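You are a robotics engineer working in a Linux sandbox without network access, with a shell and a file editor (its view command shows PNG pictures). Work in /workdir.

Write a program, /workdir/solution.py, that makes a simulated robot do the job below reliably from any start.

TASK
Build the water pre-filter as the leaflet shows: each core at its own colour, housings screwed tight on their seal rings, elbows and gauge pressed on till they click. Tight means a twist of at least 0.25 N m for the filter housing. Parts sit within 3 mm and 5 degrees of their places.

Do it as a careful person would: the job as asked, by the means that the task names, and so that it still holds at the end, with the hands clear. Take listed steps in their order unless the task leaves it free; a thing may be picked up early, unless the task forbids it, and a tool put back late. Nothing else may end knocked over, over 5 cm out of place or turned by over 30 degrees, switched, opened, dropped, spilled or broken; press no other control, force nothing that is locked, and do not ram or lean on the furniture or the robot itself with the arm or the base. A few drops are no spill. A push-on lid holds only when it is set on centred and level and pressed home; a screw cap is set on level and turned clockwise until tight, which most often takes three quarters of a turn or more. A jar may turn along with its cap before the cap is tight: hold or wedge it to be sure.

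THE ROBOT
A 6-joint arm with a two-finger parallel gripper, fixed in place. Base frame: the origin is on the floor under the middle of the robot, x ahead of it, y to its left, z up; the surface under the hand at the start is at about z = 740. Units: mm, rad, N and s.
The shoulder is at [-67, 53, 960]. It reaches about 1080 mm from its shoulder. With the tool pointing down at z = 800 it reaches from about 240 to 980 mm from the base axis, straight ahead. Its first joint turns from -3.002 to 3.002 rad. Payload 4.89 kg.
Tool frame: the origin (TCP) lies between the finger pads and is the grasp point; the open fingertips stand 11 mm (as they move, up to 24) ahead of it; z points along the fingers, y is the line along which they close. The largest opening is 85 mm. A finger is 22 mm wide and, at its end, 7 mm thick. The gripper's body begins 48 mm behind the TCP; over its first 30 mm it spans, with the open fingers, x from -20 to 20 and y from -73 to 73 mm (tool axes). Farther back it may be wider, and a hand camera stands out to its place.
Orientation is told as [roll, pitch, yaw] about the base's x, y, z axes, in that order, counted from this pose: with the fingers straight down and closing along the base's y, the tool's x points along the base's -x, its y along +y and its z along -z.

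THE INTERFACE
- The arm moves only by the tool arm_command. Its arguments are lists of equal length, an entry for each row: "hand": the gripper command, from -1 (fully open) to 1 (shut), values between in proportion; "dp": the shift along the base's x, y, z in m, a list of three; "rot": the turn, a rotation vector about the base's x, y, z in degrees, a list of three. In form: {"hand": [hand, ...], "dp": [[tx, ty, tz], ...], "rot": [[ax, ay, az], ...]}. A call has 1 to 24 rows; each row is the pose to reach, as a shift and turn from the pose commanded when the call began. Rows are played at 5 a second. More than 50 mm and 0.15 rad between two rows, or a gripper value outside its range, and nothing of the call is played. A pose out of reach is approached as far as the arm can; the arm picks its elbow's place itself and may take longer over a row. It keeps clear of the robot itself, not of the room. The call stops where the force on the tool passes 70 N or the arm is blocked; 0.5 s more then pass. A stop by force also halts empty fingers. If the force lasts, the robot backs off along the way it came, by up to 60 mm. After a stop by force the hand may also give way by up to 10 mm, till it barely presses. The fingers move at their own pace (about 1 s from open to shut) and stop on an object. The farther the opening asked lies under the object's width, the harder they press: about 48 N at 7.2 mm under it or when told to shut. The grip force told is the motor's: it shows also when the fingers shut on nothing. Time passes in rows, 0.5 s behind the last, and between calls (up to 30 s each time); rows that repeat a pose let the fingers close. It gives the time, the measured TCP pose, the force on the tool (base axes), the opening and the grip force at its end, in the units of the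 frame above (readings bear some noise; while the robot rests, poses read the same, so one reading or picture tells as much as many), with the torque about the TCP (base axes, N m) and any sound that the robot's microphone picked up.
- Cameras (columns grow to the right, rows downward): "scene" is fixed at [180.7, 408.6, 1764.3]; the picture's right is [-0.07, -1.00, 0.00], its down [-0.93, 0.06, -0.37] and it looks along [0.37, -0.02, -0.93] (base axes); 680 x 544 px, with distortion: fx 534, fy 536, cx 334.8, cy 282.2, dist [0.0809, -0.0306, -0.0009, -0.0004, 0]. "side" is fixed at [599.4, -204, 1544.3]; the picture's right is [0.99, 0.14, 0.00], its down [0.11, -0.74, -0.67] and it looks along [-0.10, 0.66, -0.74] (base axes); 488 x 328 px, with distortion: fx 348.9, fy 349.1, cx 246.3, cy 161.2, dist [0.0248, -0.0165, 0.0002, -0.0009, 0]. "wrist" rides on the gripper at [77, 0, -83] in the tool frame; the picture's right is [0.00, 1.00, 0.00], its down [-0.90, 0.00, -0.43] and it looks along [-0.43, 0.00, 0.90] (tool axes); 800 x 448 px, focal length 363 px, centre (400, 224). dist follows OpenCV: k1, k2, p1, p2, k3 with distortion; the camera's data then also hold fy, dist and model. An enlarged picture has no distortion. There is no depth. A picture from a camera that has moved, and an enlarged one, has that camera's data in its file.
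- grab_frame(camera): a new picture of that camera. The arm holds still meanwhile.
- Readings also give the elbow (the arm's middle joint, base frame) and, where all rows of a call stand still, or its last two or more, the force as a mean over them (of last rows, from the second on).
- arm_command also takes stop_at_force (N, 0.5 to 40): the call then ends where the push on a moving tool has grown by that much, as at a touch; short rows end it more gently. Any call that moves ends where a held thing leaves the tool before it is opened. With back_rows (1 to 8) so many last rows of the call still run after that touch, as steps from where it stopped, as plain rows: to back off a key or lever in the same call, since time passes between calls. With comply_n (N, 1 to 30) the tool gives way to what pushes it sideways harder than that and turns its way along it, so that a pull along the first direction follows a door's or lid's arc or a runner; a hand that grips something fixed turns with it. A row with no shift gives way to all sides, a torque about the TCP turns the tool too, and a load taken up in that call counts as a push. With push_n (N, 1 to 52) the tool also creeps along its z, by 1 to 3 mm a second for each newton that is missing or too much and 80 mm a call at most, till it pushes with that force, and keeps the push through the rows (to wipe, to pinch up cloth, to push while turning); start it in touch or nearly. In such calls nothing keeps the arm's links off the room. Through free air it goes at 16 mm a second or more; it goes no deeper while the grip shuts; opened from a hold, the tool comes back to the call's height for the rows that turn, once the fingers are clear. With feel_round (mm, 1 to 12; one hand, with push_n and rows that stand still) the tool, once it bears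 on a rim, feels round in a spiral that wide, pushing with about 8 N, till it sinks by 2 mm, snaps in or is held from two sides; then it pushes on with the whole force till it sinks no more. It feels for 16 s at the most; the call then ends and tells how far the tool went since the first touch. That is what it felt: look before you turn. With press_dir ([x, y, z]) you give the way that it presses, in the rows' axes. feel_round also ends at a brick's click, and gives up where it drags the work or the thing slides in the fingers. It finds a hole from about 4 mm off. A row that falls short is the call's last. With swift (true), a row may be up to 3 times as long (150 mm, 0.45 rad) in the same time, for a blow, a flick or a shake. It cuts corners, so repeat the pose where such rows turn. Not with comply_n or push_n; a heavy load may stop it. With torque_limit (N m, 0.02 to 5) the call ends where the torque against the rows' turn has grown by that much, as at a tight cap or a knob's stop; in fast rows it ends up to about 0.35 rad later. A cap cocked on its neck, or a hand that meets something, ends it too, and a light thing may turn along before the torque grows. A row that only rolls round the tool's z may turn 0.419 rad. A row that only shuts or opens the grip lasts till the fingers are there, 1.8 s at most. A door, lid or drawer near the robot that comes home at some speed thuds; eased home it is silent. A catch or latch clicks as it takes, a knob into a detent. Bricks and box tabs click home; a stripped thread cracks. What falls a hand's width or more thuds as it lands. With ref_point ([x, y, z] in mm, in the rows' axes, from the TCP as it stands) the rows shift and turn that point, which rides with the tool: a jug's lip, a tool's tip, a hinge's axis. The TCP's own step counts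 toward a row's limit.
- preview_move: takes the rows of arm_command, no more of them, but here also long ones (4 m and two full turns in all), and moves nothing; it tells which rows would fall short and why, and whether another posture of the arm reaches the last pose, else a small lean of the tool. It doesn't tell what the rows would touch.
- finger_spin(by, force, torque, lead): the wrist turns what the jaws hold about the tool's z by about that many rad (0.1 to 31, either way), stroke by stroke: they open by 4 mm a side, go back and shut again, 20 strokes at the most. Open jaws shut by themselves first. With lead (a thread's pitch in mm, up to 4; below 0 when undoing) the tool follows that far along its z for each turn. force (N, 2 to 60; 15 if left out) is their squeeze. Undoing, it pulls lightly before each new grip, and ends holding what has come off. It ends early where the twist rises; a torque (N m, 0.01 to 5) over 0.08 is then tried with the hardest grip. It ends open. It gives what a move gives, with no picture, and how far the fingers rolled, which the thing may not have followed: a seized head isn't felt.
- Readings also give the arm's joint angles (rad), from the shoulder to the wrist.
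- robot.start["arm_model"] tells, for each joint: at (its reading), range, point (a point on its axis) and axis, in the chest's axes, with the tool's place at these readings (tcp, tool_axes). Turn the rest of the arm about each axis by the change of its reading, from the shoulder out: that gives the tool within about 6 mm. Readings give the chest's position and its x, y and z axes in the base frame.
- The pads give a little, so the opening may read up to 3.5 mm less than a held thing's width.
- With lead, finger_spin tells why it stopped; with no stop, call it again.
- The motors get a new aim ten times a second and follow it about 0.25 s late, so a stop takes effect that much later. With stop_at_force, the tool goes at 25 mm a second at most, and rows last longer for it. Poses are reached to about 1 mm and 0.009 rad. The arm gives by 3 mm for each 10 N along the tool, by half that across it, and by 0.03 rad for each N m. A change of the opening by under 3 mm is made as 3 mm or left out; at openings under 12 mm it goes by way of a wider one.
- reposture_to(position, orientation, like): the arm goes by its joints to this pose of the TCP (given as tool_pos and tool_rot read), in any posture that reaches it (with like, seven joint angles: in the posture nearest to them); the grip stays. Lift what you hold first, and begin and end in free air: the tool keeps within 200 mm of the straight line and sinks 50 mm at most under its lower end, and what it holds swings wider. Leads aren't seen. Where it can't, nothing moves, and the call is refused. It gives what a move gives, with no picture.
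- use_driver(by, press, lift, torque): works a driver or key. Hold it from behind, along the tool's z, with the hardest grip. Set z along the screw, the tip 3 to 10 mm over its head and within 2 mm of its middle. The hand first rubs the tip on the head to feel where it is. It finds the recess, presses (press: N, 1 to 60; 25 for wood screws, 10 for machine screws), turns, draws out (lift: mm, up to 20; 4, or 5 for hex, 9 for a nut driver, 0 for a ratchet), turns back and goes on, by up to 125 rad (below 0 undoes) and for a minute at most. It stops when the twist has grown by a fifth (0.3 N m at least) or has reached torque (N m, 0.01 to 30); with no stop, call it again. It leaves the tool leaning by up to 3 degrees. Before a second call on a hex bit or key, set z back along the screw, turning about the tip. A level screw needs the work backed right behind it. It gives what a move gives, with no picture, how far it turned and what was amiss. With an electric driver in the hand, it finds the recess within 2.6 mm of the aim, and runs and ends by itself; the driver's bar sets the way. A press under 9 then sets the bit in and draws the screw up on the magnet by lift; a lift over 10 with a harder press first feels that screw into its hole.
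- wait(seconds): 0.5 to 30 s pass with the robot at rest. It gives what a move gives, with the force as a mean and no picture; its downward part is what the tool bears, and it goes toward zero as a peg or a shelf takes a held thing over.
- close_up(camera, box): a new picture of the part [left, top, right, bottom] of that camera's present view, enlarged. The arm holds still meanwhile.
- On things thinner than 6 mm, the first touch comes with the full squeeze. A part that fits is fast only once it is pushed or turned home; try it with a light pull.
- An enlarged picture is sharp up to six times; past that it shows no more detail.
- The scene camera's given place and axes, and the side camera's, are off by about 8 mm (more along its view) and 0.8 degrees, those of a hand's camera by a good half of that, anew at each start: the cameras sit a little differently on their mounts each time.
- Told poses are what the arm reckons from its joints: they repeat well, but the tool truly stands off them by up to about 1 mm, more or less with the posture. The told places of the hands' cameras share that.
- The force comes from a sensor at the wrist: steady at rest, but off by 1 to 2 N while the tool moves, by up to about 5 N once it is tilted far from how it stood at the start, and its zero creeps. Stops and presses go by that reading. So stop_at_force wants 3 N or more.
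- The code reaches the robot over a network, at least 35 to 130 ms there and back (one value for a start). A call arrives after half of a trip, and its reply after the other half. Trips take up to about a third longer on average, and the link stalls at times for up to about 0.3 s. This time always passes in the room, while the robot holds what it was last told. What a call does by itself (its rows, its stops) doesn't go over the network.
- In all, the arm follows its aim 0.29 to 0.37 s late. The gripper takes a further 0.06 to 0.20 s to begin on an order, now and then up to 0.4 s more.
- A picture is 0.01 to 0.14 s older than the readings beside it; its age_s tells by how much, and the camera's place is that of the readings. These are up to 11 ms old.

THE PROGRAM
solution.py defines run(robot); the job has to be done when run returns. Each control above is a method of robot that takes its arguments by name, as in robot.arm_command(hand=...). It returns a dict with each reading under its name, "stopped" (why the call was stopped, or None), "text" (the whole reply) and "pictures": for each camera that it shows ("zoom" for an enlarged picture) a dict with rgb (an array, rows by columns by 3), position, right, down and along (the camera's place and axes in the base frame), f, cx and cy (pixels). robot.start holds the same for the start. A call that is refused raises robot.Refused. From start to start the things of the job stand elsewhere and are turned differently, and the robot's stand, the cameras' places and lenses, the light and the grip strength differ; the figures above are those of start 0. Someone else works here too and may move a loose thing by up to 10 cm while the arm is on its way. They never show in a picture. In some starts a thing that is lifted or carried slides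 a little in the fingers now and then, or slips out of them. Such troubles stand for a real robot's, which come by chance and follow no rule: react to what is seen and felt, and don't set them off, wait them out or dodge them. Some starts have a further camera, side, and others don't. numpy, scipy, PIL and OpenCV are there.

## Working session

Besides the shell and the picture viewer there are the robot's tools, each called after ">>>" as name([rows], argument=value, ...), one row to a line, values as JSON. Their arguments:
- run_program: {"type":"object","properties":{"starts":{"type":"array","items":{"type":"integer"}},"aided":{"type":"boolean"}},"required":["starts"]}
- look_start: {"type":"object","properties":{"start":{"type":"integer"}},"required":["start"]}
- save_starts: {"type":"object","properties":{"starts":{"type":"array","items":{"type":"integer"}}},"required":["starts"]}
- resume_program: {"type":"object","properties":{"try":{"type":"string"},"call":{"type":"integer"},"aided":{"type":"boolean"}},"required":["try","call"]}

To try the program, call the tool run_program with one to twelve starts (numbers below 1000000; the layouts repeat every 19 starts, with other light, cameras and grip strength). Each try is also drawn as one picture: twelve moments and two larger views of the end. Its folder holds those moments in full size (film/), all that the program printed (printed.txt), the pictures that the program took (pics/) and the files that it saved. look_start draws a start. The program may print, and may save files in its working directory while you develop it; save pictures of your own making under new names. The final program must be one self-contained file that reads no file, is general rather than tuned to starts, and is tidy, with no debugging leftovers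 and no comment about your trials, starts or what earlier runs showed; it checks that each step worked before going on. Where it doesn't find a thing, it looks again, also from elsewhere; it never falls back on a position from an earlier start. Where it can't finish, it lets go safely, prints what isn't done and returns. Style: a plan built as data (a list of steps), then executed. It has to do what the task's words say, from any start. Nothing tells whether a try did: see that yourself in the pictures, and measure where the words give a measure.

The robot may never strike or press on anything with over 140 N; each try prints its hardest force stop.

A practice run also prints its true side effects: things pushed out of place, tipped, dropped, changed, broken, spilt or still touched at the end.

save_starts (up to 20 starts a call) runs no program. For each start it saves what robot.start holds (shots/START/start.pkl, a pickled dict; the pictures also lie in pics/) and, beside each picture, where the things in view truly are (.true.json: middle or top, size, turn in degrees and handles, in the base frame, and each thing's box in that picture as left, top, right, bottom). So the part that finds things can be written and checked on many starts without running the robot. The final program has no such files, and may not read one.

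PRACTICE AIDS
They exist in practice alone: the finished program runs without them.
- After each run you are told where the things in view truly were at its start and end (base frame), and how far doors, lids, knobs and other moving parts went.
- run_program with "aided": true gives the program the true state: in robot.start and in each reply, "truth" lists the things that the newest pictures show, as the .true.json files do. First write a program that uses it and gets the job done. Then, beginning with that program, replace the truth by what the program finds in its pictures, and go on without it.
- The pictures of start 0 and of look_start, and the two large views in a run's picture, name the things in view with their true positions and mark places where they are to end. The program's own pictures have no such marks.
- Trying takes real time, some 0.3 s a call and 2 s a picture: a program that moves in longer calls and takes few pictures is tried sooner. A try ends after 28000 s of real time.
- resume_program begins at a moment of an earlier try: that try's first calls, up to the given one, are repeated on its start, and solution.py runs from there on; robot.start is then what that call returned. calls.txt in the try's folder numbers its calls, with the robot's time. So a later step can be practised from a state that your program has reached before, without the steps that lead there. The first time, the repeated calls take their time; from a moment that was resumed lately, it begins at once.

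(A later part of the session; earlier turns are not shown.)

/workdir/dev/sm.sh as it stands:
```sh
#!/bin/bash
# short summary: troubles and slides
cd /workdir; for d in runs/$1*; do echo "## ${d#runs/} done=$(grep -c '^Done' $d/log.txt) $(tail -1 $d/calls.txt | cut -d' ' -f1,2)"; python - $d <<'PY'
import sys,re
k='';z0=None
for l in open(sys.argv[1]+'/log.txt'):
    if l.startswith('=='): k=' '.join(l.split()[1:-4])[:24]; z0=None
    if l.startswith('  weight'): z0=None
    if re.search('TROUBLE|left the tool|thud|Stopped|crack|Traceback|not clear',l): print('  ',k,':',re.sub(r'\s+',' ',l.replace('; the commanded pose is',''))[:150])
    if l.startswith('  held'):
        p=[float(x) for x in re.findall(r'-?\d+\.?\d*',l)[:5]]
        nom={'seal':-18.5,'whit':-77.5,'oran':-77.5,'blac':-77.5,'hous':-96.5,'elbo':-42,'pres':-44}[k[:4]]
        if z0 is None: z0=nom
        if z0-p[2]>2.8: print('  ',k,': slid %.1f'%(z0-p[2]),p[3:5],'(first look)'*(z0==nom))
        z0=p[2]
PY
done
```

>>> run_program(starts=[1001,2002,3003,4004,5005,6006,7007,8008,9009,10010,11011,12012], aided=false)

```text
start 1001: the program ran to its end; ended at 1132 s after 568 calls; force stops 0; side effects: none; picture: runs/042_start1001/film.png
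truly, at the start (base frame, mm): filter manifold middle [505.0, 644.0, 774.0], turned -34.0 degrees; seal ring middle [119.0, 852.0, 754.0], turned -53.0 degrees; white filter core middle [215.0, 924.0, 786.0], turned -53.0 degrees; seal ring middle [165.0, 792.0, 754.0], turned -53.0 degrees; orange filter core middle [260.0, 865.0, 786.0], turned -53.0 degrees; seal ring middle [210.0, 732.0, 754.0], turned -53.0 degrees; black filter core middle [305.0, 805.0, 786.0], turned -53.0 degrees; filter housing middle [643.0, 453.0, 794.0], turned -45.0 degrees; filter housing middle [750.0, 453.0, 794.0], turned -45.0 degrees; filter housing middle [750.0, 346.0, 794.0], turned -45.0 degrees; elbow fitting middle [647.0, 329.0, 761.0], turned -45.0 degrees; elbow fitting middle [689.0, 286.0, 761.0], turned -45.0 degrees; pressure gauge middle [595.0, 383.0, 762.0], turned -45.0 degrees; filter housing tray middle [714.0, 417.0, 748.0], turned -45.0 degrees
truly, at the end (base frame, mm): filter manifold middle [505.0, 642.0, 774.0], turned -34.0 degrees; seal ring middle [443.0, 698.0, 776.0], turned -123.0 degrees; white filter core middle [444.0, 697.0, 830.0], turned -59.0 degrees; seal ring middle [511.0, 652.0, 776.0], turned -123.0 degrees; orange filter core middle [512.0, 651.0, 830.0], turned -54.0 degrees; seal ring middle [579.0, 605.0, 776.0], turned -124.0 degrees; black filter core middle [580.0, 605.0, 830.0], turned -61.0 degrees; filter housing middle [579.0, 605.0, 829.0], turned -23.0 degrees; filter housing middle [444.0, 697.0, 829.0], turned -39.0 degrees; filter housing middle [512.0, 651.0, 829.0], turned -14.0 degrees; elbow fitting middle [632.0, 574.0, 785.0], turned -34.0 degrees; elbow fitting middle [396.0, 735.0, 785.0], turned -33.0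 degrees; pressure gauge middle [372.0, 691.0, 786.0], turned -34.0 degrees; filter core tray middle [244.0, 853.0, 748.0], turned -53.0 degrees; pre-filter leaflet middle [679.0, 820.0, 873.0], turned -45.0 degrees

start 2002: the program ran to its end; ended at 1120 s after 560 calls; force stops 0; side effects: none; picture: runs/042_start2002/film.png
truly, at the start (base frame, mm): filter manifold middle [415.0, 500.0, 774.0], turned -116.0 degrees; seal ring middle [143.0, 748.0, 754.0], turned -48.0 degrees; white filter core middle [232.0, 828.0, 786.0], turned -48.0 degrees; seal ring middle [193.0, 692.0, 754.0], turned -48.0 degrees; orange filter core middle [282.0, 772.0, 786.0], turned -48.0 degrees; seal ring middle [243.0, 636.0, 754.0], turned -48.0 degrees; black filter core middle [332.0, 716.0, 786.0], turned -48.0 degrees; filter housing middle [623.0, 385.0, 794.0], turned -42.0 degrees; filter housing middle [729.0, 390.0, 794.0], turned -42.0 degrees; filter housing middle [734.0, 284.0, 794.0], turned -42.0 degrees; elbow fitting middle [632.0, 261.0, 761.0], turned -42.0 degrees; elbow fitting middle [676.0, 221.0, 761.0], turned -42.0 degrees; pressure gauge middle [578.0, 314.0, 762.0], turned -42.0 degrees; filter core tray middle [267.0, 759.0, 748.0], turned -48.0 degrees
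truly, at the end (base frame, mm): filter manifold middle [416.0, 499.0, 774.0], turned -116.0 degrees; seal ring middle [461.0, 568.0, 776.0], turned 150.0 degrees; white filter core middle [462.0, 568.0, 830.0], turned -134.0 degrees; seal ring middle [425.0, 494.0, 776.0], turned 147.0 degrees; orange filter core middle [426.0, 494.0, 830.0], turned -137.0 degrees; seal ring middle [389.0, 421.0, 776.0], turned 154.0 degrees; black filter core middle [390.0, 421.0, 830.0], turned -134.0 degrees; filter housing middle [461.0, 568.0, 829.0], turned -138.0 degrees; filter housing middle [425.0, 494.0, 829.0], turned -95.0 degrees; filter housing middle [390.0, 421.0, 829.0], turned -86.0 degrees; elbow fitting middle [367.0, 364.0, 785.0], turned -116.0 degrees; elbow fitting middle [492.0, 621.0, 785.0], turned -117.0 degrees; pressure gauge middle [445.0, 639.0, 786.0], turned -116.0 degrees; pre-filter leaflet middle [701.0, 742.0, 873.0], turned -45.0 degrees; filter core tray middle [267.0, 759.0, 748.0], turned -48.0 degrees

start 3003: the program ran to its end; ended at 1068 s after 545 calls; force stops 0; side effects: none; picture: runs/042_start3003/film.png
truly, at the start (base frame, mm): filter manifold middle [542.0, 538.0, 774.0], turned 15.0 degrees; seal ring middle [178.0, 775.0, 754.0], turned -51.0 degrees; white filter core middle [272.0, 850.0, 786.0], turned -51.0 degrees; seal ring middle [225.0, 717.0, 754.0], turned -51.0 degrees; orange filter core middle [319.0, 792.0, 786.0], turned -51.0 degrees; seal ring middle [272.0, 658.0, 754.0], turned -51.0 degrees; black filter core middle [366.0, 733.0, 786.0], turned -51.0 degrees; filter housing middle [714.0, 382.0, 794.0], turned -45.0 degrees; filter housing middle [820.0, 382.0, 794.0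], turned -45.0 degrees; filter housing middle [820.0, 276.0, 794.0], turned -45.0 degrees; elbow fitting middle [717.0, 258.0, 761.0], turned -45.0 degrees; elbow fitting middle [760.0, 215.0, 761.0], turned -45.0 degrees; pressure gauge middle [666.0, 313.0, 762.0], turned -45.0 degrees
truly, at the end (base frame, mm): filter manifold middle [545.0, 539.0, 774.0], turned 15.0 degrees; seal ring middle [542.0, 549.0, 776.0], turned -70.0 degrees; white filter core middle [463.0, 528.0, 830.0], turned -8.0 degrees; seal ring middle [463.0, 529.0, 776.0], turned -77.0 degrees; orange filter core middle [543.0, 550.0, 830.0], turned -8.0 degrees; seal ring middle [622.0, 570.0, 776.0], turned -77.0 degrees; black filter core middle [621.0, 570.0, 830.0], turned -3.0 degrees; filter housing middle [463.0, 529.0, 829.0], turned 24.0 degrees; filter housing middle [542.0, 549.0, 829.0], turned -69.0 degrees; filter housing middle [622.0, 570.0, 829.0], turned 43.0 degrees; elbow fitting middle [403.0, 517.0, 785.0], turned 16.0 degrees; elbow fitting middle [679.0, 590.0, 785.0], turned 15.0 degrees; pressure gauge middle [420.0, 470.0, 786.0], turned 14.0 degrees

start 4004: the program ran to its end; ended at 1173 s after 553 calls; force stops 0; side effects: none; picture: runs/042_start4004/film.png
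truly, at the start (base frame, mm): filter manifold middle [519.0, 474.0, 774.0], turned -170.0 degrees; seal ring middle [255.0, 721.0, 754.0], turned -29.0 degrees; white filter core middle [312.0, 827.0, 786.0], turned -29.0 degrees; seal ring middle [321.0, 685.0, 754.0], turned -29.0 degrees; orange filter core middle [378.0, 791.0, 786.0], turned -29.0 degrees; seal ring middle [386.0, 649.0, 754.0], turned -29.0 degrees; black filter core middle [444.0, 755.0, 786.0], turned -29.0 degrees; filter housing middle [785.0, 382.0, 794.0], turned -45.0 degrees; filter housing middle [891.0, 382.0, 794.0], turned -45.0 degrees; filter housing middle [891.0, 276.0, 794.0], turned -45.0 degrees; elbow fitting middle [788.0, 258.0, 761.0], turned -45.0 degrees; elbow fitting middle [831.0, 215.0, 761.0], turned -45.0 degrees; pressure gauge middle [737.0, 313.0, 762.0], turned -45.0 degrees
truly, at the end (base frame, mm): filter manifold middle [521.0, 473.0, 774.0], turned -170.0 degrees; seal ring middle [602.0, 476.0, 776.0], turned 104.0 degrees; white filter core middle [603.0, 476.0, 830.0], turned 171.0 degrees; seal ring middle [441.0, 449.0, 776.0], turned -83.0 degrees; orange filter core middle [522.0, 462.0, 830.0], turned 169.0 degrees; seal ring middle [523.0, 463.0, 776.0], turned -81.0 degrees; black filter core middle [442.0, 448.0, 830.0], turned -162.0 degrees; filter housing middle [442.0, 448.0, 829.0], turned -149.0 degrees; filter housing middle [522.0, 462.0, 829.0], turned 167.0 degrees; filter housing middle [603.0, 476.0, 829.0], turned -142.0 degrees; elbow fitting middle [664.0, 482.0, 785.0], turned -172.0 degrees; elbow fitting middle [382.0, 433.0, 785.0], turned -170.0 degrees; pressure gauge middle [650.0, 531.0, 786.0], turned -171.0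 degrees; pre-filter leaflet middle [820.0, 749.0, 873.0], turned -45.0 degrees; filter housing tray middle [856.0, 346.0, 748.0], turned -45.0 degrees

start 5005: the program ran to its end; ended at 1147 s after 558 calls; force stops 0; side effects: none; picture: runs/042_start5005/film.png
truly, at the start (base frame, mm): filter manifold middle [524.0, 436.0, 774.0], turned -117.0 degrees; seal ring middle [207.0, 675.0, 754.0], turned -55.0 degrees; white filter core middle [305.0, 743.0, 786.0], turned -55.0 degrees; seal ring middle [249.0, 613.0, 754.0], turned -55.0 degrees; orange filter core middle [348.0, 681.0, 786.0], turned -55.0 degrees; seal ring middle [292.0, 551.0, 754.0], turned -55.0 degrees; black filter core middle [391.0, 619.0, 786.0], turned -55.0 degrees; filter housing middle [714.0, 311.0, 794.0], turned -45.0 degrees; filter housing middle [820.0, 311.0, 794.0], turned -45.0 degrees; filter housing middle [820.0, 205.0, 794.0], turned -45.0 degrees; elbow fitting middle [717.0, 187.0, 761.0], turned -45.0 degrees; elbow fitting middle [760.0, 145.0, 761.0], turned -45.0 degrees; pressure gauge middle [666.0, 242.0, 762.0], turned -45.0 degrees; filter housing tray middle [785.0, 276.0, 748.0], turned -45.0 degrees
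truly, at the end (base frame, mm): filter manifold middle [523.0, 434.0, 774.0], turned -117.0 degrees; seal ring middle [570.0, 502.0, 776.0], turned 151.0 degrees; white filter core middle [570.0, 502.0, 830.0], turned -100.0 degrees; seal ring middle [532.0, 429.0, 776.0], turned 151.0 degrees; orange filter core middle [532.0, 430.0, 830.0], turned -138.0 degrees; seal ring middle [495.0, 356.0, 776.0], turned 150.0 degrees; black filter core middle [496.0, 356.0, 830.0], turned -109.0 degrees; filter housing middle [570.0, 502.0, 829.0], turned 165.0 degrees; filter housing middle [495.0, 356.0, 829.0], turned -93.0 degrees; filter housing middle [532.0, 429.0, 829.0], turned -84.0 degrees; elbow fitting middle [472.0, 300.0, 785.0], turned -118.0 degrees; elbow fitting middle [602.0, 555.0, 785.0], turned -116.0 degrees; pressure gauge middle [554.0, 573.0, 786.0], turned -117.0 degrees; pre-filter leaflet middle [680.0, 749.0, 873.0], turned -46.0 degrees; filter core tray middle [331.0, 669.0, 748.0], turned -55.0 degrees

start 6006: the program ran to its end; ended at 1105 s after 544 calls; force stops 0; side effects: none; picture: runs/042_start6006/film.png
truly, at the start (base frame, mm): filter manifold middle [513.0, 553.0, 774.0], turned -167.0 degrees; seal ring middle [224.0, 789.0, 754.0], turned -49.0 degrees; white filter core middle [315.0, 867.0, 786.0], turned -49.0 degrees; seal ring middle [273.0, 732.0, 754.0], turned -49.0 degrees; orange filter core middle [364.0, 811.0, 786.0], turned -49.0 degrees; seal ring middle [322.0, 675.0, 754.0], turned -49.0 degrees; black filter core middle [413.0, 754.0, 786.0], turned -49.0 degrees; filter housing middle [756.0, 399.0, 794.0], turned -44.0 degrees; filter housing middle [862.0, 400.0,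 794.0], turned -44.0 degrees; filter housing middle [863.0, 294.0, 794.0], turned -44.0 degrees; elbow fitting middle [760.0, 275.0, 761.0], turned -44.0 degrees; elbow fitting middle [803.0, 233.0, 761.0], turned -44.0 degrees; pressure gauge middle [708.0, 329.0, 762.0], turned -44.0 degrees
truly, at the end (base frame, mm): filter manifold middle [513.0, 553.0, 774.0], turned -167.0 degrees; seal ring middle [515.0, 542.0, 776.0], turned 104.0 degrees; white filter core middle [595.0, 561.0, 830.0], turned 174.0 degrees; seal ring middle [435.0, 523.0, 776.0], turned 101.0 degrees; orange filter core middle [516.0, 542.0, 830.0], turned 174.0 degrees; seal ring middle [595.0, 560.0, 776.0], turned 100.0 degrees; black filter core middle [436.0, 524.0, 830.0], turned 178.0 degrees; filter housing middle [516.0, 542.0, 829.0], turned -149.0 degrees; filter housing middle [596.0, 561.0, 829.0], turned -171.0 degrees; filter housing middle [436.0, 524.0, 829.0], turned -138.0 degrees; elbow fitting middle [377.0, 505.0, 785.0], turned -168.0 degrees; elbow fitting middle [656.0, 570.0, 785.0], turned -167.0 degrees; pressure gauge middle [640.0, 618.0, 786.0], turned -168.0 degrees; pre-filter leaflet middle [777.0, 803.0, 873.0], turned -45.0 degrees

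start 7007: the program ran to its end; ended at 1151 s after 565 calls; force stops 0; side effects: none; picture: runs/042_start7007/film.png
truly, at the start (base frame, mm): filter manifold middle [436.0, 564.0, 774.0], turned 98.0 degrees; seal ring middle [116.0, 791.0, 754.0], turned -23.0 degrees; white filter core middle [163.0, 901.0, 786.0], turned -23.0 degrees; seal ring middle [184.0, 761.0, 754.0], turned -23.0 degrees; orange filter core middle [232.0, 871.0, 786.0], turned -23.0 degrees; seal ring middle [253.0, 731.0, 754.0], turned -23.0 degrees; black filter core middle [301.0, 841.0, 786.0], turned -23.0 degrees; filter housing middle [643.0, 453.0, 794.0], turned -45.0 degrees; filter housing middle [750.0, 453.0, 794.0], turned -45.0 degrees; filter housing middle [750.0, 346.0, 794.0], turned -45.0 degrees; elbow fitting middle [647.0, 329.0, 761.0], turned -45.0 degrees; elbow fitting middle [689.0, 286.0, 761.0], turned -45.0 degrees; pressure gauge middle [595.0, 383.0, 762.0], turned -45.0 degrees
truly, at the end (base frame, mm): filter manifold middle [436.0, 564.0, 774.0], turned 98.0 degrees; seal ring middle [414.0, 644.0, 776.0], turned 1.0 degrees; white filter core middle [436.0, 481.0, 830.0], turned 77.0 degrees; seal ring middle [436.0, 482.0, 776.0], turned 7.0 degrees; orange filter core middle [424.0, 563.0, 830.0], turned 80.0 degrees; seal ring middle [424.0, 563.0, 776.0], turned -176.0 degrees; black filter core middle [414.0, 644.0, 830.0], turned 99.0 degrees; filter housing middle [425.0, 563.0, 829.0], turned 123.0 degrees; filter housing middle [436.0, 481.0, 829.0], turned 93.0 degrees; filter housing middle [413.0, 644.0, 829.0], turned 119.0 degrees; elbow fitting middle [401.0, 704.0, 785.0], turned 97.0 degrees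; elbow fitting middle [439.0, 420.0, 785.0], turned 97.0 degrees; pressure gauge middle [489.0, 432.0, 786.0], turned 97.0 degrees; filter housing tray middle [714.0, 417.0, 748.0], turned -45.0 degrees

start 8008: the program ran to its end; ended at 1160 s after 561 calls; force stops 0; side effects: none; picture: runs/042_start8008/film.png
truly, at the start (base frame, mm): filter manifold middle [429.0, 426.0, 774.0], turned -170.0 degrees; seal ring middle [120.0, 668.0, 754.0], turned -34.0 degrees; white filter core middle [188.0, 768.0, 786.0], turned -34.0 degrees; seal ring middle [182.0, 626.0, 754.0], turned -34.0 degrees; orange filter core middle [249.0, 725.0, 786.0], turned -34.0 degrees; seal ring middle [244.0, 584.0, 754.0], turned -34.0 degrees; black filter core middle [311.0, 683.0, 786.0], turned -34.0 degrees; filter housing middle [643.0, 311.0, 794.0], turned -45.0 degrees; filter housing middle [750.0, 311.0, 794.0], turned -45.0 degrees; filter housing middle [750.0, 205.0, 794.0], turned -45.0 degrees; elbow fitting middle [647.0, 187.0, 761.0], turned -45.0 degrees; elbow fitting middle [689.0, 145.0, 761.0], turned -45.0 degrees; pressure gauge middle [595.0, 242.0, 762.0], turned -45.0 degrees; filter housing tray middle [714.0, 276.0, 748.0], turned -45.0 degrees
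truly, at the end (base frame, mm): filter manifold middle [430.0, 425.0, 774.0], turned -170.0 degrees; seal ring middle [431.0, 414.0, 776.0], turned 97.0 degrees; white filter core middle [513.0, 428.0, 830.0], turned 172.0 degrees; seal ring middle [512.0, 428.0, 776.0], turned 102.0 degrees; orange filter core middle [432.0, 415.0, 830.0], turned 172.0 degrees; seal ring middle [351.0, 400.0, 776.0], turned 37.0 degrees; black filter core middle [351.0, 400.0, 830.0], turned -175.0 degrees; filter housing middle [351.0, 400.0, 829.0], turned -121.0 degrees; filter housing middle [432.0, 414.0, 829.0], turned 169.0 degrees; filter housing middle [513.0, 428.0, 829.0], turned -137.0 degrees; elbow fitting middle [292.0, 385.0, 785.0], turned -171.0 degrees; elbow fitting middle [573.0, 434.0, 785.0], turned -171.0 degrees; pressure gauge middle [560.0, 483.0, 786.0], turned -170.0 degrees; pre-filter leaflet middle [621.0, 741.0, 873.0], turned -43.0 degrees; filter housing tray middle [714.0, 275.0, 748.0], turned -45.0 degrees

start 9009: the program ran to its end; ended at 1111 s after 569 calls; force stops 0; side effects: none; picture: runs/042_start9009/film.png
truly, at the start (base frame, mm): filter manifold middle [396.0, 450.0, 774.0], turned -113.0 degrees; seal ring middle [77.0, 765.0, 754.0], turned -53.0 degrees; white filter core middle [173.0, 837.0, 786.0], turned -53.0 degrees; seal ring middle [122.0, 705.0, 754.0], turned -53.0 degrees; orange filter core middle [218.0, 776.0, 786.0], turned -53.0 degrees; seal ring middle [166.0, 645.0, 754.0], turned -53.0 degrees; black filter core middle [263.0, 716.0, 786.0], turned -53.0 degrees; filter housing middle [573.0, 382.0, 794.0], turned -45.0 degrees; filter housing middle [679.0, 382.0,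 794.0], turned -45.0 degrees; filter housing middle [679.0, 276.0, 794.0], turned -45.0 degrees; elbow fitting middle [576.0, 258.0, 761.0], turned -45.0 degrees; elbow fitting middle [618.0, 215.0, 761.0], turned -45.0 degrees; pressure gauge middle [525.0, 313.0, 762.0], turned -45.0 degrees; filter housing tray middle [643.0, 346.0, 748.0], turned -45.0 degrees
truly, at the end (base frame, mm): filter manifold middle [397.0, 450.0, 774.0], turned -113.0 degrees; seal ring middle [439.0, 522.0, 776.0], turned 155.0 degrees; white filter core middle [439.0, 521.0, 830.0], turned -133.0 degrees; seal ring middle [374.0, 370.0, 776.0], turned 165.0 degrees; orange filter core middle [407.0, 446.0, 830.0], turned -134.0 degrees; seal ring middle [407.0, 445.0, 776.0], turned 156.0 degrees; black filter core middle [374.0, 371.0, 830.0], turned -134.0 degrees; filter housing middle [439.0, 521.0, 829.0], turned -120.0 degrees; filter housing middle [375.0, 370.0, 829.0], turned -98.0 degrees; filter housing middle [407.0, 446.0, 829.0], turned -87.0 degrees; elbow fitting middle [355.0, 312.0, 785.0], turned -114.0 degrees; elbow fitting middle [467.0, 575.0, 785.0], turned -114.0 degrees; pressure gauge middle [419.0, 591.0, 786.0], turned -113.0 degrees; pre-filter leaflet middle [582.0, 791.0, 873.0], turned -46.0 degrees; filter core tray middle [202.0, 764.0, 748.0], turned -53.0 degrees

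start 10010: the program ran to its end; ended at 1116 s after 540 calls; force stops 0; side effects: none; picture: runs/042_start10010/film.png
truly, at the start (base frame, mm): filter manifold middle [516.0, 517.0, 774.0], turned 106.0 degrees; seal ring middle [137.0, 742.0, 754.0], turned -45.0 degrees; white filter core middle [222.0, 827.0, 786.0], turned -45.0 degrees; seal ring middle [190.0, 689.0, 754.0], turned -45.0 degrees; orange filter core middle [275.0, 774.0, 786.0], turned -45.0 degrees; seal ring middle [243.0, 636.0, 754.0], turned -45.0 degrees; black filter core middle [328.0, 721.0, 786.0], turned -45.0 degrees; filter housing middle [685.0, 337.0, 794.0], turned -44.0 degrees; filter housing middle [791.0, 338.0, 794.0], turned -44.0 degrees; filter housing middle [792.0, 232.0, 794.0], turned -44.0 degrees; elbow fitting middle [690.0, 213.0, 761.0], turned -44.0 degrees; elbow fitting middle [733.0, 171.0, 761.0], turned -44.0 degrees; pressure gauge middle [638.0, 267.0, 762.0], turned -44.0 degrees
truly, at the end (base frame, mm): filter manifold middle [515.0, 515.0, 774.0], turned 106.0 degrees; seal ring middle [527.0, 434.0, 776.0], turned 14.0 degrees; white filter core middle [528.0, 434.0, 830.0], turned 87.0 degrees; seal ring middle [505.0, 513.0, 776.0], turned 15.0 degrees; orange filter core middle [505.0, 512.0, 830.0], turned 88.0 degrees; seal ring middle [482.0, 592.0, 776.0], turned 18.0 degrees; black filter core middle [482.0, 591.0, 830.0], turned 90.0 degrees; filter housing middle [505.0, 512.0, 829.0], turned 127.0 degrees; filter housing middle [527.0, 434.0, 829.0], turned 100.0 degrees; filter housing middle [482.0, 591.0, 829.0], turned 138.0 degrees; elbow fitting middle [461.0, 649.0, 785.0], turned 106.0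 degrees; elbow fitting middle [539.0, 374.0, 785.0], turned 106.0 degrees; pressure gauge middle [587.0, 392.0, 786.0], turned 106.0 degrees; filter housing tray middle [756.0, 302.0, 748.0], turned -44.0 degrees; pre-filter leaflet middle [663.0, 746.0, 873.0], turned -46.0 degrees

start 11011: the program ran to its end; ended at 1141 s after 598 calls; force stops 0; side effects: none; picture: runs/042_start11011/film.png
truly, at the start (base frame, mm): filter manifold middle [475.0, 478.0, 774.0], turned 34.0 degrees; seal ring middle [204.0, 745.0, 754.0], turned -46.0 degrees; white filter core middle [291.0, 828.0, 786.0], turned -46.0 degrees; seal ring middle [256.0, 691.0, 754.0], turned -46.0 degrees; orange filter core middle [342.0, 774.0, 786.0], turned -46.0 degrees; seal ring middle [307.0, 637.0, 754.0], turned -46.0 degrees; black filter core middle [394.0, 719.0, 786.0], turned -46.0 degrees; filter housing middle [714.0, 382.0, 794.0], turned -45.0 degrees; filter housing middle [820.0, 382.0, 794.0], turned -45.0 degrees; filter housing middle [820.0, 276.0, 794.0], turned -45.0 degrees; elbow fitting middle [717.0, 258.0, 761.0], turned -45.0 degrees; elbow fitting middle [760.0, 215.0, 761.0], turned -45.0 degrees; pressure gauge middle [666.0, 313.0, 762.0], turned -45.0 degrees
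truly, at the end (base frame, mm): filter manifold middle [472.0, 476.0, 774.0], turned 35.0 degrees; seal ring middle [534.0, 532.0, 776.0], turned -59.0 degrees; white filter core middle [398.0, 438.0, 830.0], turned 13.0 degrees; seal ring middle [466.0, 485.0, 776.0], turned -60.0 degrees; orange filter core middle [465.0, 485.0, 830.0], turned 17.0 degrees; seal ring middle [399.0, 438.0, 776.0], turned -55.0 degrees; black filter core middle [533.0, 532.0, 830.0], turned 38.0 degrees; filter housing middle [466.0, 485.0, 829.0], turned 55.0 degrees; filter housing middle [533.0, 531.0, 829.0], turned 43.0 degrees; filter housing middle [398.0, 438.0, 829.0], turned 48.0 degrees; elbow fitting middle [581.0, 570.0, 785.0], turned 33.0 degrees; elbow fitting middle [346.0, 407.0, 785.0], turned 34.0 degrees; pressure gauge middle [379.0, 368.0, 786.0], turned 35.0 degrees

start 12012: the program ran to its end; ended at 1055 s after 536 calls; force stops 0; side effects: none; picture: runs/042_start12012/film.png
truly, at the start (base frame, mm): filter manifold middle [434.0, 587.0, 774.0], turned 25.0 degrees; seal ring middle [118.0, 811.0, 754.0], turned -48.0 degrees; white filter core middle [207.0, 890.0, 786.0], turned -48.0 degrees; seal ring middle [167.0, 755.0, 754.0], turned -48.0 degrees; orange filter core middle [257.0, 834.0, 786.0], turned -48.0 degrees; seal ring middle [217.0, 698.0, 754.0], turned -48.0 degrees; black filter core middle [307.0, 778.0, 786.0], turned -48.0 degrees; filter housing middle [643.0, 453.0, 794.0], turned -45.0 degrees; filter housing middle [750.0, 453.0, 794.0], turned -45.0 degrees; filter housing middle [750.0, 346.0, 794.0], turned -45.0 degrees; elbow fitting middle [647.0, 329.0, 761.0], turned -45.0 degrees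; elbow fitting middle [689.0, 286.0, 761.0], turned -45.0 degrees; pressure gauge middle [595.0, 383.0, 762.0], turned -45.0 degrees
truly, at the end (base frame, mm): filter manifold middle [434.0, 585.0, 774.0], turned 24.0 degrees; seal ring middle [354.0, 562.0, 776.0], turned -64.0 degrees; white filter core middle [355.0, 562.0, 830.0], turned 4.0 degrees; seal ring middle [504.0, 629.0, 776.0], turned -62.0 degrees; orange filter core middle [430.0, 595.0, 830.0], turned 4.0 degrees; seal ring middle [429.0, 596.0, 776.0], turned -64.0 degrees; black filter core middle [504.0, 629.0, 830.0], turned 4.0 degrees; filter housing middle [430.0, 596.0, 829.0], turned 36.0 degrees; filter housing middle [355.0, 562.0, 829.0], turned 23.0 degrees; filter housing middle [504.0, 629.0, 829.0], turned 46.0 degrees; elbow fitting middle [558.0, 658.0, 785.0], turned 24.0 degrees; elbow fitting middle [297.0, 541.0, 785.0], turned 22.0 degrees; pressure gauge middle [323.0, 497.0, 786.0], turned 23.0 degrees
```

```bash
cd /workdir; md5sum solution.py dev/final_039.py runs/041_start82/solution.py runs/042_start1001/solution.py; dev/sm.sh 042
```

```text
f7ac08fb480332ea3b14b289f4d4f14d  solution.py
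f3e3e67c8f22385e76d088dfab39042e  dev/final_039.py
f3e3e67c8f22385e76d088dfab39042e  runs/041_start82/solution.py
f7ac08fb480332ea3b14b289f4d4f14d  runs/042_start1001/solution.py
## 042_start1001 done=12 568 1132.4
## 042_start10010 done=12 540 1116.2
## 042_start11011 done=12 598 1141.3
   black core : slid 24.9 [0.92, -0.17] (first look)
   black core : !! TROUBLE ('the part has slid too far down in the fingers',) call 206 
   housing over the white c : !! TROUBLE ('the part is no longer where it was',) call 254 
## 042_start12012 done=12 536 1054.5
## 042_start2002 done=12 560 1120.4
## 042_start3003 done=12 545 1067.8
   seal ring at the black l : !! TROUBLE ('the part does not sit home',) call 117 
## 042_start4004 done=12 553 1172.8
## 042_start5005 done=12 558 1146.9
   white core : slid 22.5 [0.96, -0.34] (first look)
   white core : !! TROUBLE ('the part has slid too far down in the fingers',) call 141 
## 042_start6006 done=12 544 1105.3
## 042_start7007 done=12 565 1150.5
   orange core : slid 3.1 [0.95, -0.17] 
   pressure gauge : slid 7.3 [0.01, 0.13] 
## 042_start8008 done=12 561 1159.7
## 042_start9009 done=12 569 1111.1
   housing over the white c :  # 233 stopped in row 6: the held thing left the tool heard None [680.3, 382.4, 974.3] F [-0.2, 0.6, -0.9] op 50.4 
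   housing over the white c : !! TROUBLE ('the part is not in the fingers',) call 234 
   housing over the white c : !! TROUBLE ('the part is no longer where it was',) call 245 
   pressure gauge : slid 4.3 [0.1, 0.05] 
```

```bash
cd /workdir; awk '/^== housing over the white/,/^screw/' runs/042_start9009/log.txt | cut -c1-170 | head -50; echo; awk '/^== white core/,/^== orange/' runs/042_start5005/log.txt | grep -v "in_fingers\|fit_twins" | cut -c1-170 | head -30; echo; awk '/^== seal ring at the black/,/^== white/' runs/042_start3003/log.txt | tail -32| cut -c1-170
```

```text
== housing over the white core t 392.9 call 216
   f074_HOUSING fit_twins sup 0.18 [159.71 614.38 744.1 ] d [-1.9  -0.15  0.1 ] yaw -2.0 tilt 0.1
   f075_HOUSING fit_twins sup 0.77 [679.12 381.68 745.27] d [0.43 0.48 1.27] yaw 2.4 tilt 0.7
   f076_HOUSING fit_twins sup 0.61 [679.43 381.74 743.86] d [-0.69  0.06 -1.41] yaw 3.5 tilt 0.4
   f077_HOUSING fit_twins sup 0.80 [679.6  382.32 742.16] d [ 0.6   0.16 -1.7 ] yaw 0.1 tilt 0.6
  weight 0.91
  # 233 stopped in row 6: the held thing left the tool; the commanded pose is  heard None [680.3, 382.4, 974.3] F [-0.2, 0.6, -0.9] op 50.4
!! TROUBLE ('the part is not in the fingers',) call 234
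  release foot 161.46 F [ 0.4 -0.4 -0.5]
   f078_HOUSING fit_twins sup 0.78 [574.71 381.33 744.47] d [1.59 0.37 0.47] yaw 1.7 tilt 0.9
   f079_HOUSING fit_twins sup 0.80 [573.37 381.54 745.43] d [-0.34  0.2   0.96] yaw 3.9 tilt 0.6
   f080_HOUSING fit_twins sup 0.00 [567.8  382.82 745.43] d [0. 0. 0.] yaw 1.7 tilt 0.0
!! TROUBLE ('the part is no longer where it was',) call 245
   f081_HOUSING fit_twins sup 0.64 [600.64 310.99 744.51] d [ 0.97 -1.04  0.51] yaw -1.1 tilt 0.8
   f082_HOUSING fit_twins sup 0.71 [599.79 311.62 742.19] d [ 0.14  0.64 -2.32] yaw -5.0 tilt 0.6
   f083_HOUSING fit_twins sup 0.85 [599.56 312.07 742.13] d [-0.22 -0.41 -0.06] yaw -0.2 tilt 0.6
  weight 0.85
   f084_HOUSING fit_twins sup 0.75 [ -0.37   0.18 -94.05] d [-0.29  1.02  1.92] yaw -46.9 tilt 0.0
  held [ -0.37   0.18 -94.05] [  0.     0.01 -46.9 ] op 57.2 50.1
   f085_HOUSING fit_twins sup 0.63 [ -0.52   0.18 -93.94] d [-0.15  0.01  0.12] yaw -45.1 tilt 0.0
   f086_HOUSING fit_twins sup 0.62 [  3.99   0.06 -95.47] d [ 0.08 -0.12  1.59] yaw -48.9 tilt 1.8
   f087_HOUSING fit_twins sup 0.59 [  8.39   1.02 -94.55] d [-5.19 -0.01  1.64] yaw -39.8 tilt 5.9
   f088_HOUSING fit_twins sup 0.60 [ -2.21   0.22 -97.04] d [ 3.54  0.04 -0.95] yaw -46.9 tilt 5.2
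   f089_HOUSING fit_twins sup 0.40 [ 24.53  -5.59 -93.58] d [ 1.53 -2.34 -0.07] yaw -54.9 tilt 16.8
   f090_HOUSING fit_twins sup 0.49 [-19.98  -5.18 -92.56] d [ 2.02 -1.07  0.75] yaw -41.7 tilt 12.8
   f091_HOUSING fit_twins sup 0.62 [  8.7    1.5  -98.41] d [-1.21 -0.4   3.64] yaw -47.8 tilt 3.0
   f092_HOUSING fit_twins sup 0.58 [  10.14    1.46 -102.97] d [ 1.09 -0.43  4.09] yaw -39.4 tilt 4.7
   f093_HOUSING fit_twins sup 0.39 [   4.32    0.08 -113.65] d [ 1.27  0.76 -1.59] yaw -46.8 tilt 0.9
   f094_HOUSING fit_twins sup 0.38 [   4.73    0.31 -114.68] d [-0.04  0.14  2.37] yaw -46.4 tilt 0.9
  held [ -0.52   0.18 -93.94] [ -0.01   0.01 -45.06] op 57.2 50.1
   f095_MANIFOLD match_manifold sup 0.94 [406.95 445.36 740.24] d [0.03 0.62 0.24] yaw -113.3 tilt 0.0
   f096_MANIFOLD match_manifold sup 0.94 [406.93 445.49 740.4 ] d [-0.02  0.13  0.4 ] yaw -113.3 tilt 0.0
  # 274 stopped in row 21: the force on the tool changed by as much as was ask heard None [439.3, 520.6, 881.9] F [0.3, -0.8, -1.0] op 57.2
  release foot 47.96 F [ 0.3 -0.8 -1. ]
screw 0.0 0.0 before; now 0.05 [-2.3  3.3  6.5]

== white core t 224.7 call 116
  weight 0.62
  held [   1.32    1.   -100.05] [  0.96  -0.34 -57.86] op 34.4 56.9
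  # 138 stopped in row 22: the force on the tool changed by as much as was ask heard None [305.0, 742.8, 843.0] F [-0.1, 0.1, 0.7] op 34.4
  release foot 3.63 F [-0.2  0.   0. ]
!! TROUBLE ('the part has slid too far down in the fingers',) call 141
  weight 0.68
  held [ -1.03   0.76 -77.58] [  0.02   0.14 -23.56] op 34.4 56.6
  held [ -1.06   0.71 -77.56] [ -0.01   0.16 -21.84] op 34.4 56.9
   f057_MANIFOLD match_manifold sup 0.93 [533.49 431.51 740.2 ] d [-0.14  0.02  0.2 ] yaw -117.2 tilt 0.0
  held [ -1.15   0.74 -77.48] [  0.     0.15 -21.65] op 34.4 56.7
   f059_MANIFOLD match_manifold sup 0.94 [533.49 431.47 740.04] d [ 0.   -0.03  0.04] yaw -117.2 tilt 0.1
  # 171 stopped in row 24: the force on the tool changed by as much as was ask heard None [572.3, 504.0, 864.9] F [-0.1, 0.3, 1.1] op 34.4
  release foot 47.41 F [-0.1  0.3  1.1]
   f060_MANIFOLD match_manifold sup 0.92 [533.25 431.68 740.27] d [-0.24  0.21  0.27] yaw -117.2 tilt 0.0
   f061_CORE seen_on sup 1.00 [570.9  504.02 787.62] d [ 0.19 -0.61 -0.38] yaw -117.0 tilt 0.0
  on (array([ 0.46,  0.45, -0.38]), 0.0, 0.2) click False
Done: white core
== orange core t 342.6 call 175

== seal ring at the black label t 145.4 call 77
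   f026_RING locate sup 1.00 [272.69 655.89 752.91] d [-0.32 -0.21  0.91] yaw 1.5 tilt 0.7
   f027_RING locate sup 1.00 [272.56 655.81 752.6 ] d [-0.13 -0.08 -0.31] yaw 3.1 tilt 1.4
   f028_RING locate sup 1.00 [272.97 655.93 751.71] d [-0.45  0.12 -0.89] yaw 1.5 tilt 0.2
  weight 0.45
   f029_RING fit_twins sup 0.99 [ -1.03  24.28 -19.43] d [-0.71 -0.27  0.08] yaw -128.5 tilt 0.1
  held [ -1.03  24.28 -19.43] [  -0.05   -0.09 -128.52] op 6.1 43.8
   f030_RING fit_twins sup 0.96 [ -1.11  24.28 -19.33] d [-0.08 -0.    0.1 ] yaw -127.9 tilt 0.3
  held [ -1.11  24.28 -19.33] [   0.     -0.26 -127.89] op 6.1 44.1
   f031_MANIFOLD match_manifold sup 0.94 [538.62 546.4  740.18] d [ 0.07 -0.14  0.18] yaw 14.6 tilt 0.1
   f032_RING fit_twins sup 0.97 [ -1.3   24.19 -19.17] d [-0.19 -0.09  0.16] yaw -127.5 tilt 0.4
  held [ -1.3   24.19 -19.17] [  -0.28   -0.26 -127.52] op 6.1 44.8
   f033_MANIFOLD match_manifold sup 0.96 [538.7  546.43 739.86] d [ 0.08  0.03 -0.14] yaw 14.6 tilt 0.1
  release foot 54.47 F [0.2 0.  0.3]
   f034_MANIFOLD match_manifold sup 0.36 [535.17 546.82 740.46] d [ 0.3  -2.    0.46] yaw 15.0 tilt 0.0
   f035_RING seen_on sup 0.28 [615.97 567.02 776.45] d [-2.09 -0.03  2.45] yaw 15.9 tilt 1.4
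   f036_RING seen_on sup 0.29 [617.71 565.94 781.18] d [-0.35 -1.11  1.18] yaw 14.9 tilt 0.4
   f037_RING seen_on sup 0.36 [618.14 568.02 786.15] d [0.07 0.97 0.15] yaw 16.6 tilt 2.1
  on None click False
!! TROUBLE ('the part does not sit home',) call 117
   f038_MANIFOLD match_manifold sup 0.89 [544.34 548.38 740.17] d [ 0.02 -0.16  0.17] yaw 14.5 tilt 0.1
   f039_MANIFOLD match_manifold sup 0.89 [544.33 548.37 740.23] d [-0.01 -0.01  0.23] yaw 14.6 tilt 0.1
   f040_RING seen_on sup 1.00 [623.74 568.13 774.45] d [ 0.04 -0.84  0.45] yaw 14.7 tilt 0.7
  on (array([-0.17, -0.82,  0.45]), 0.7, 0.2) click False
   f041_MANIFOLD match_manifold sup 0.89 [544.32 548.41 740.2 ] d [-0.01  0.05  0.2 ] yaw 14.5 tilt 0.1
   f042_RING seen_on sup 1.00 [623.72 568.14 774.48] d [ 0.02 -0.86  0.48] yaw 14.6 tilt 0.7
  on (array([-0.19, -0.84,  0.48]), 0.7, 0.1) click False
Done: seal ring at the black label
== white core t 224.6 call 128
```

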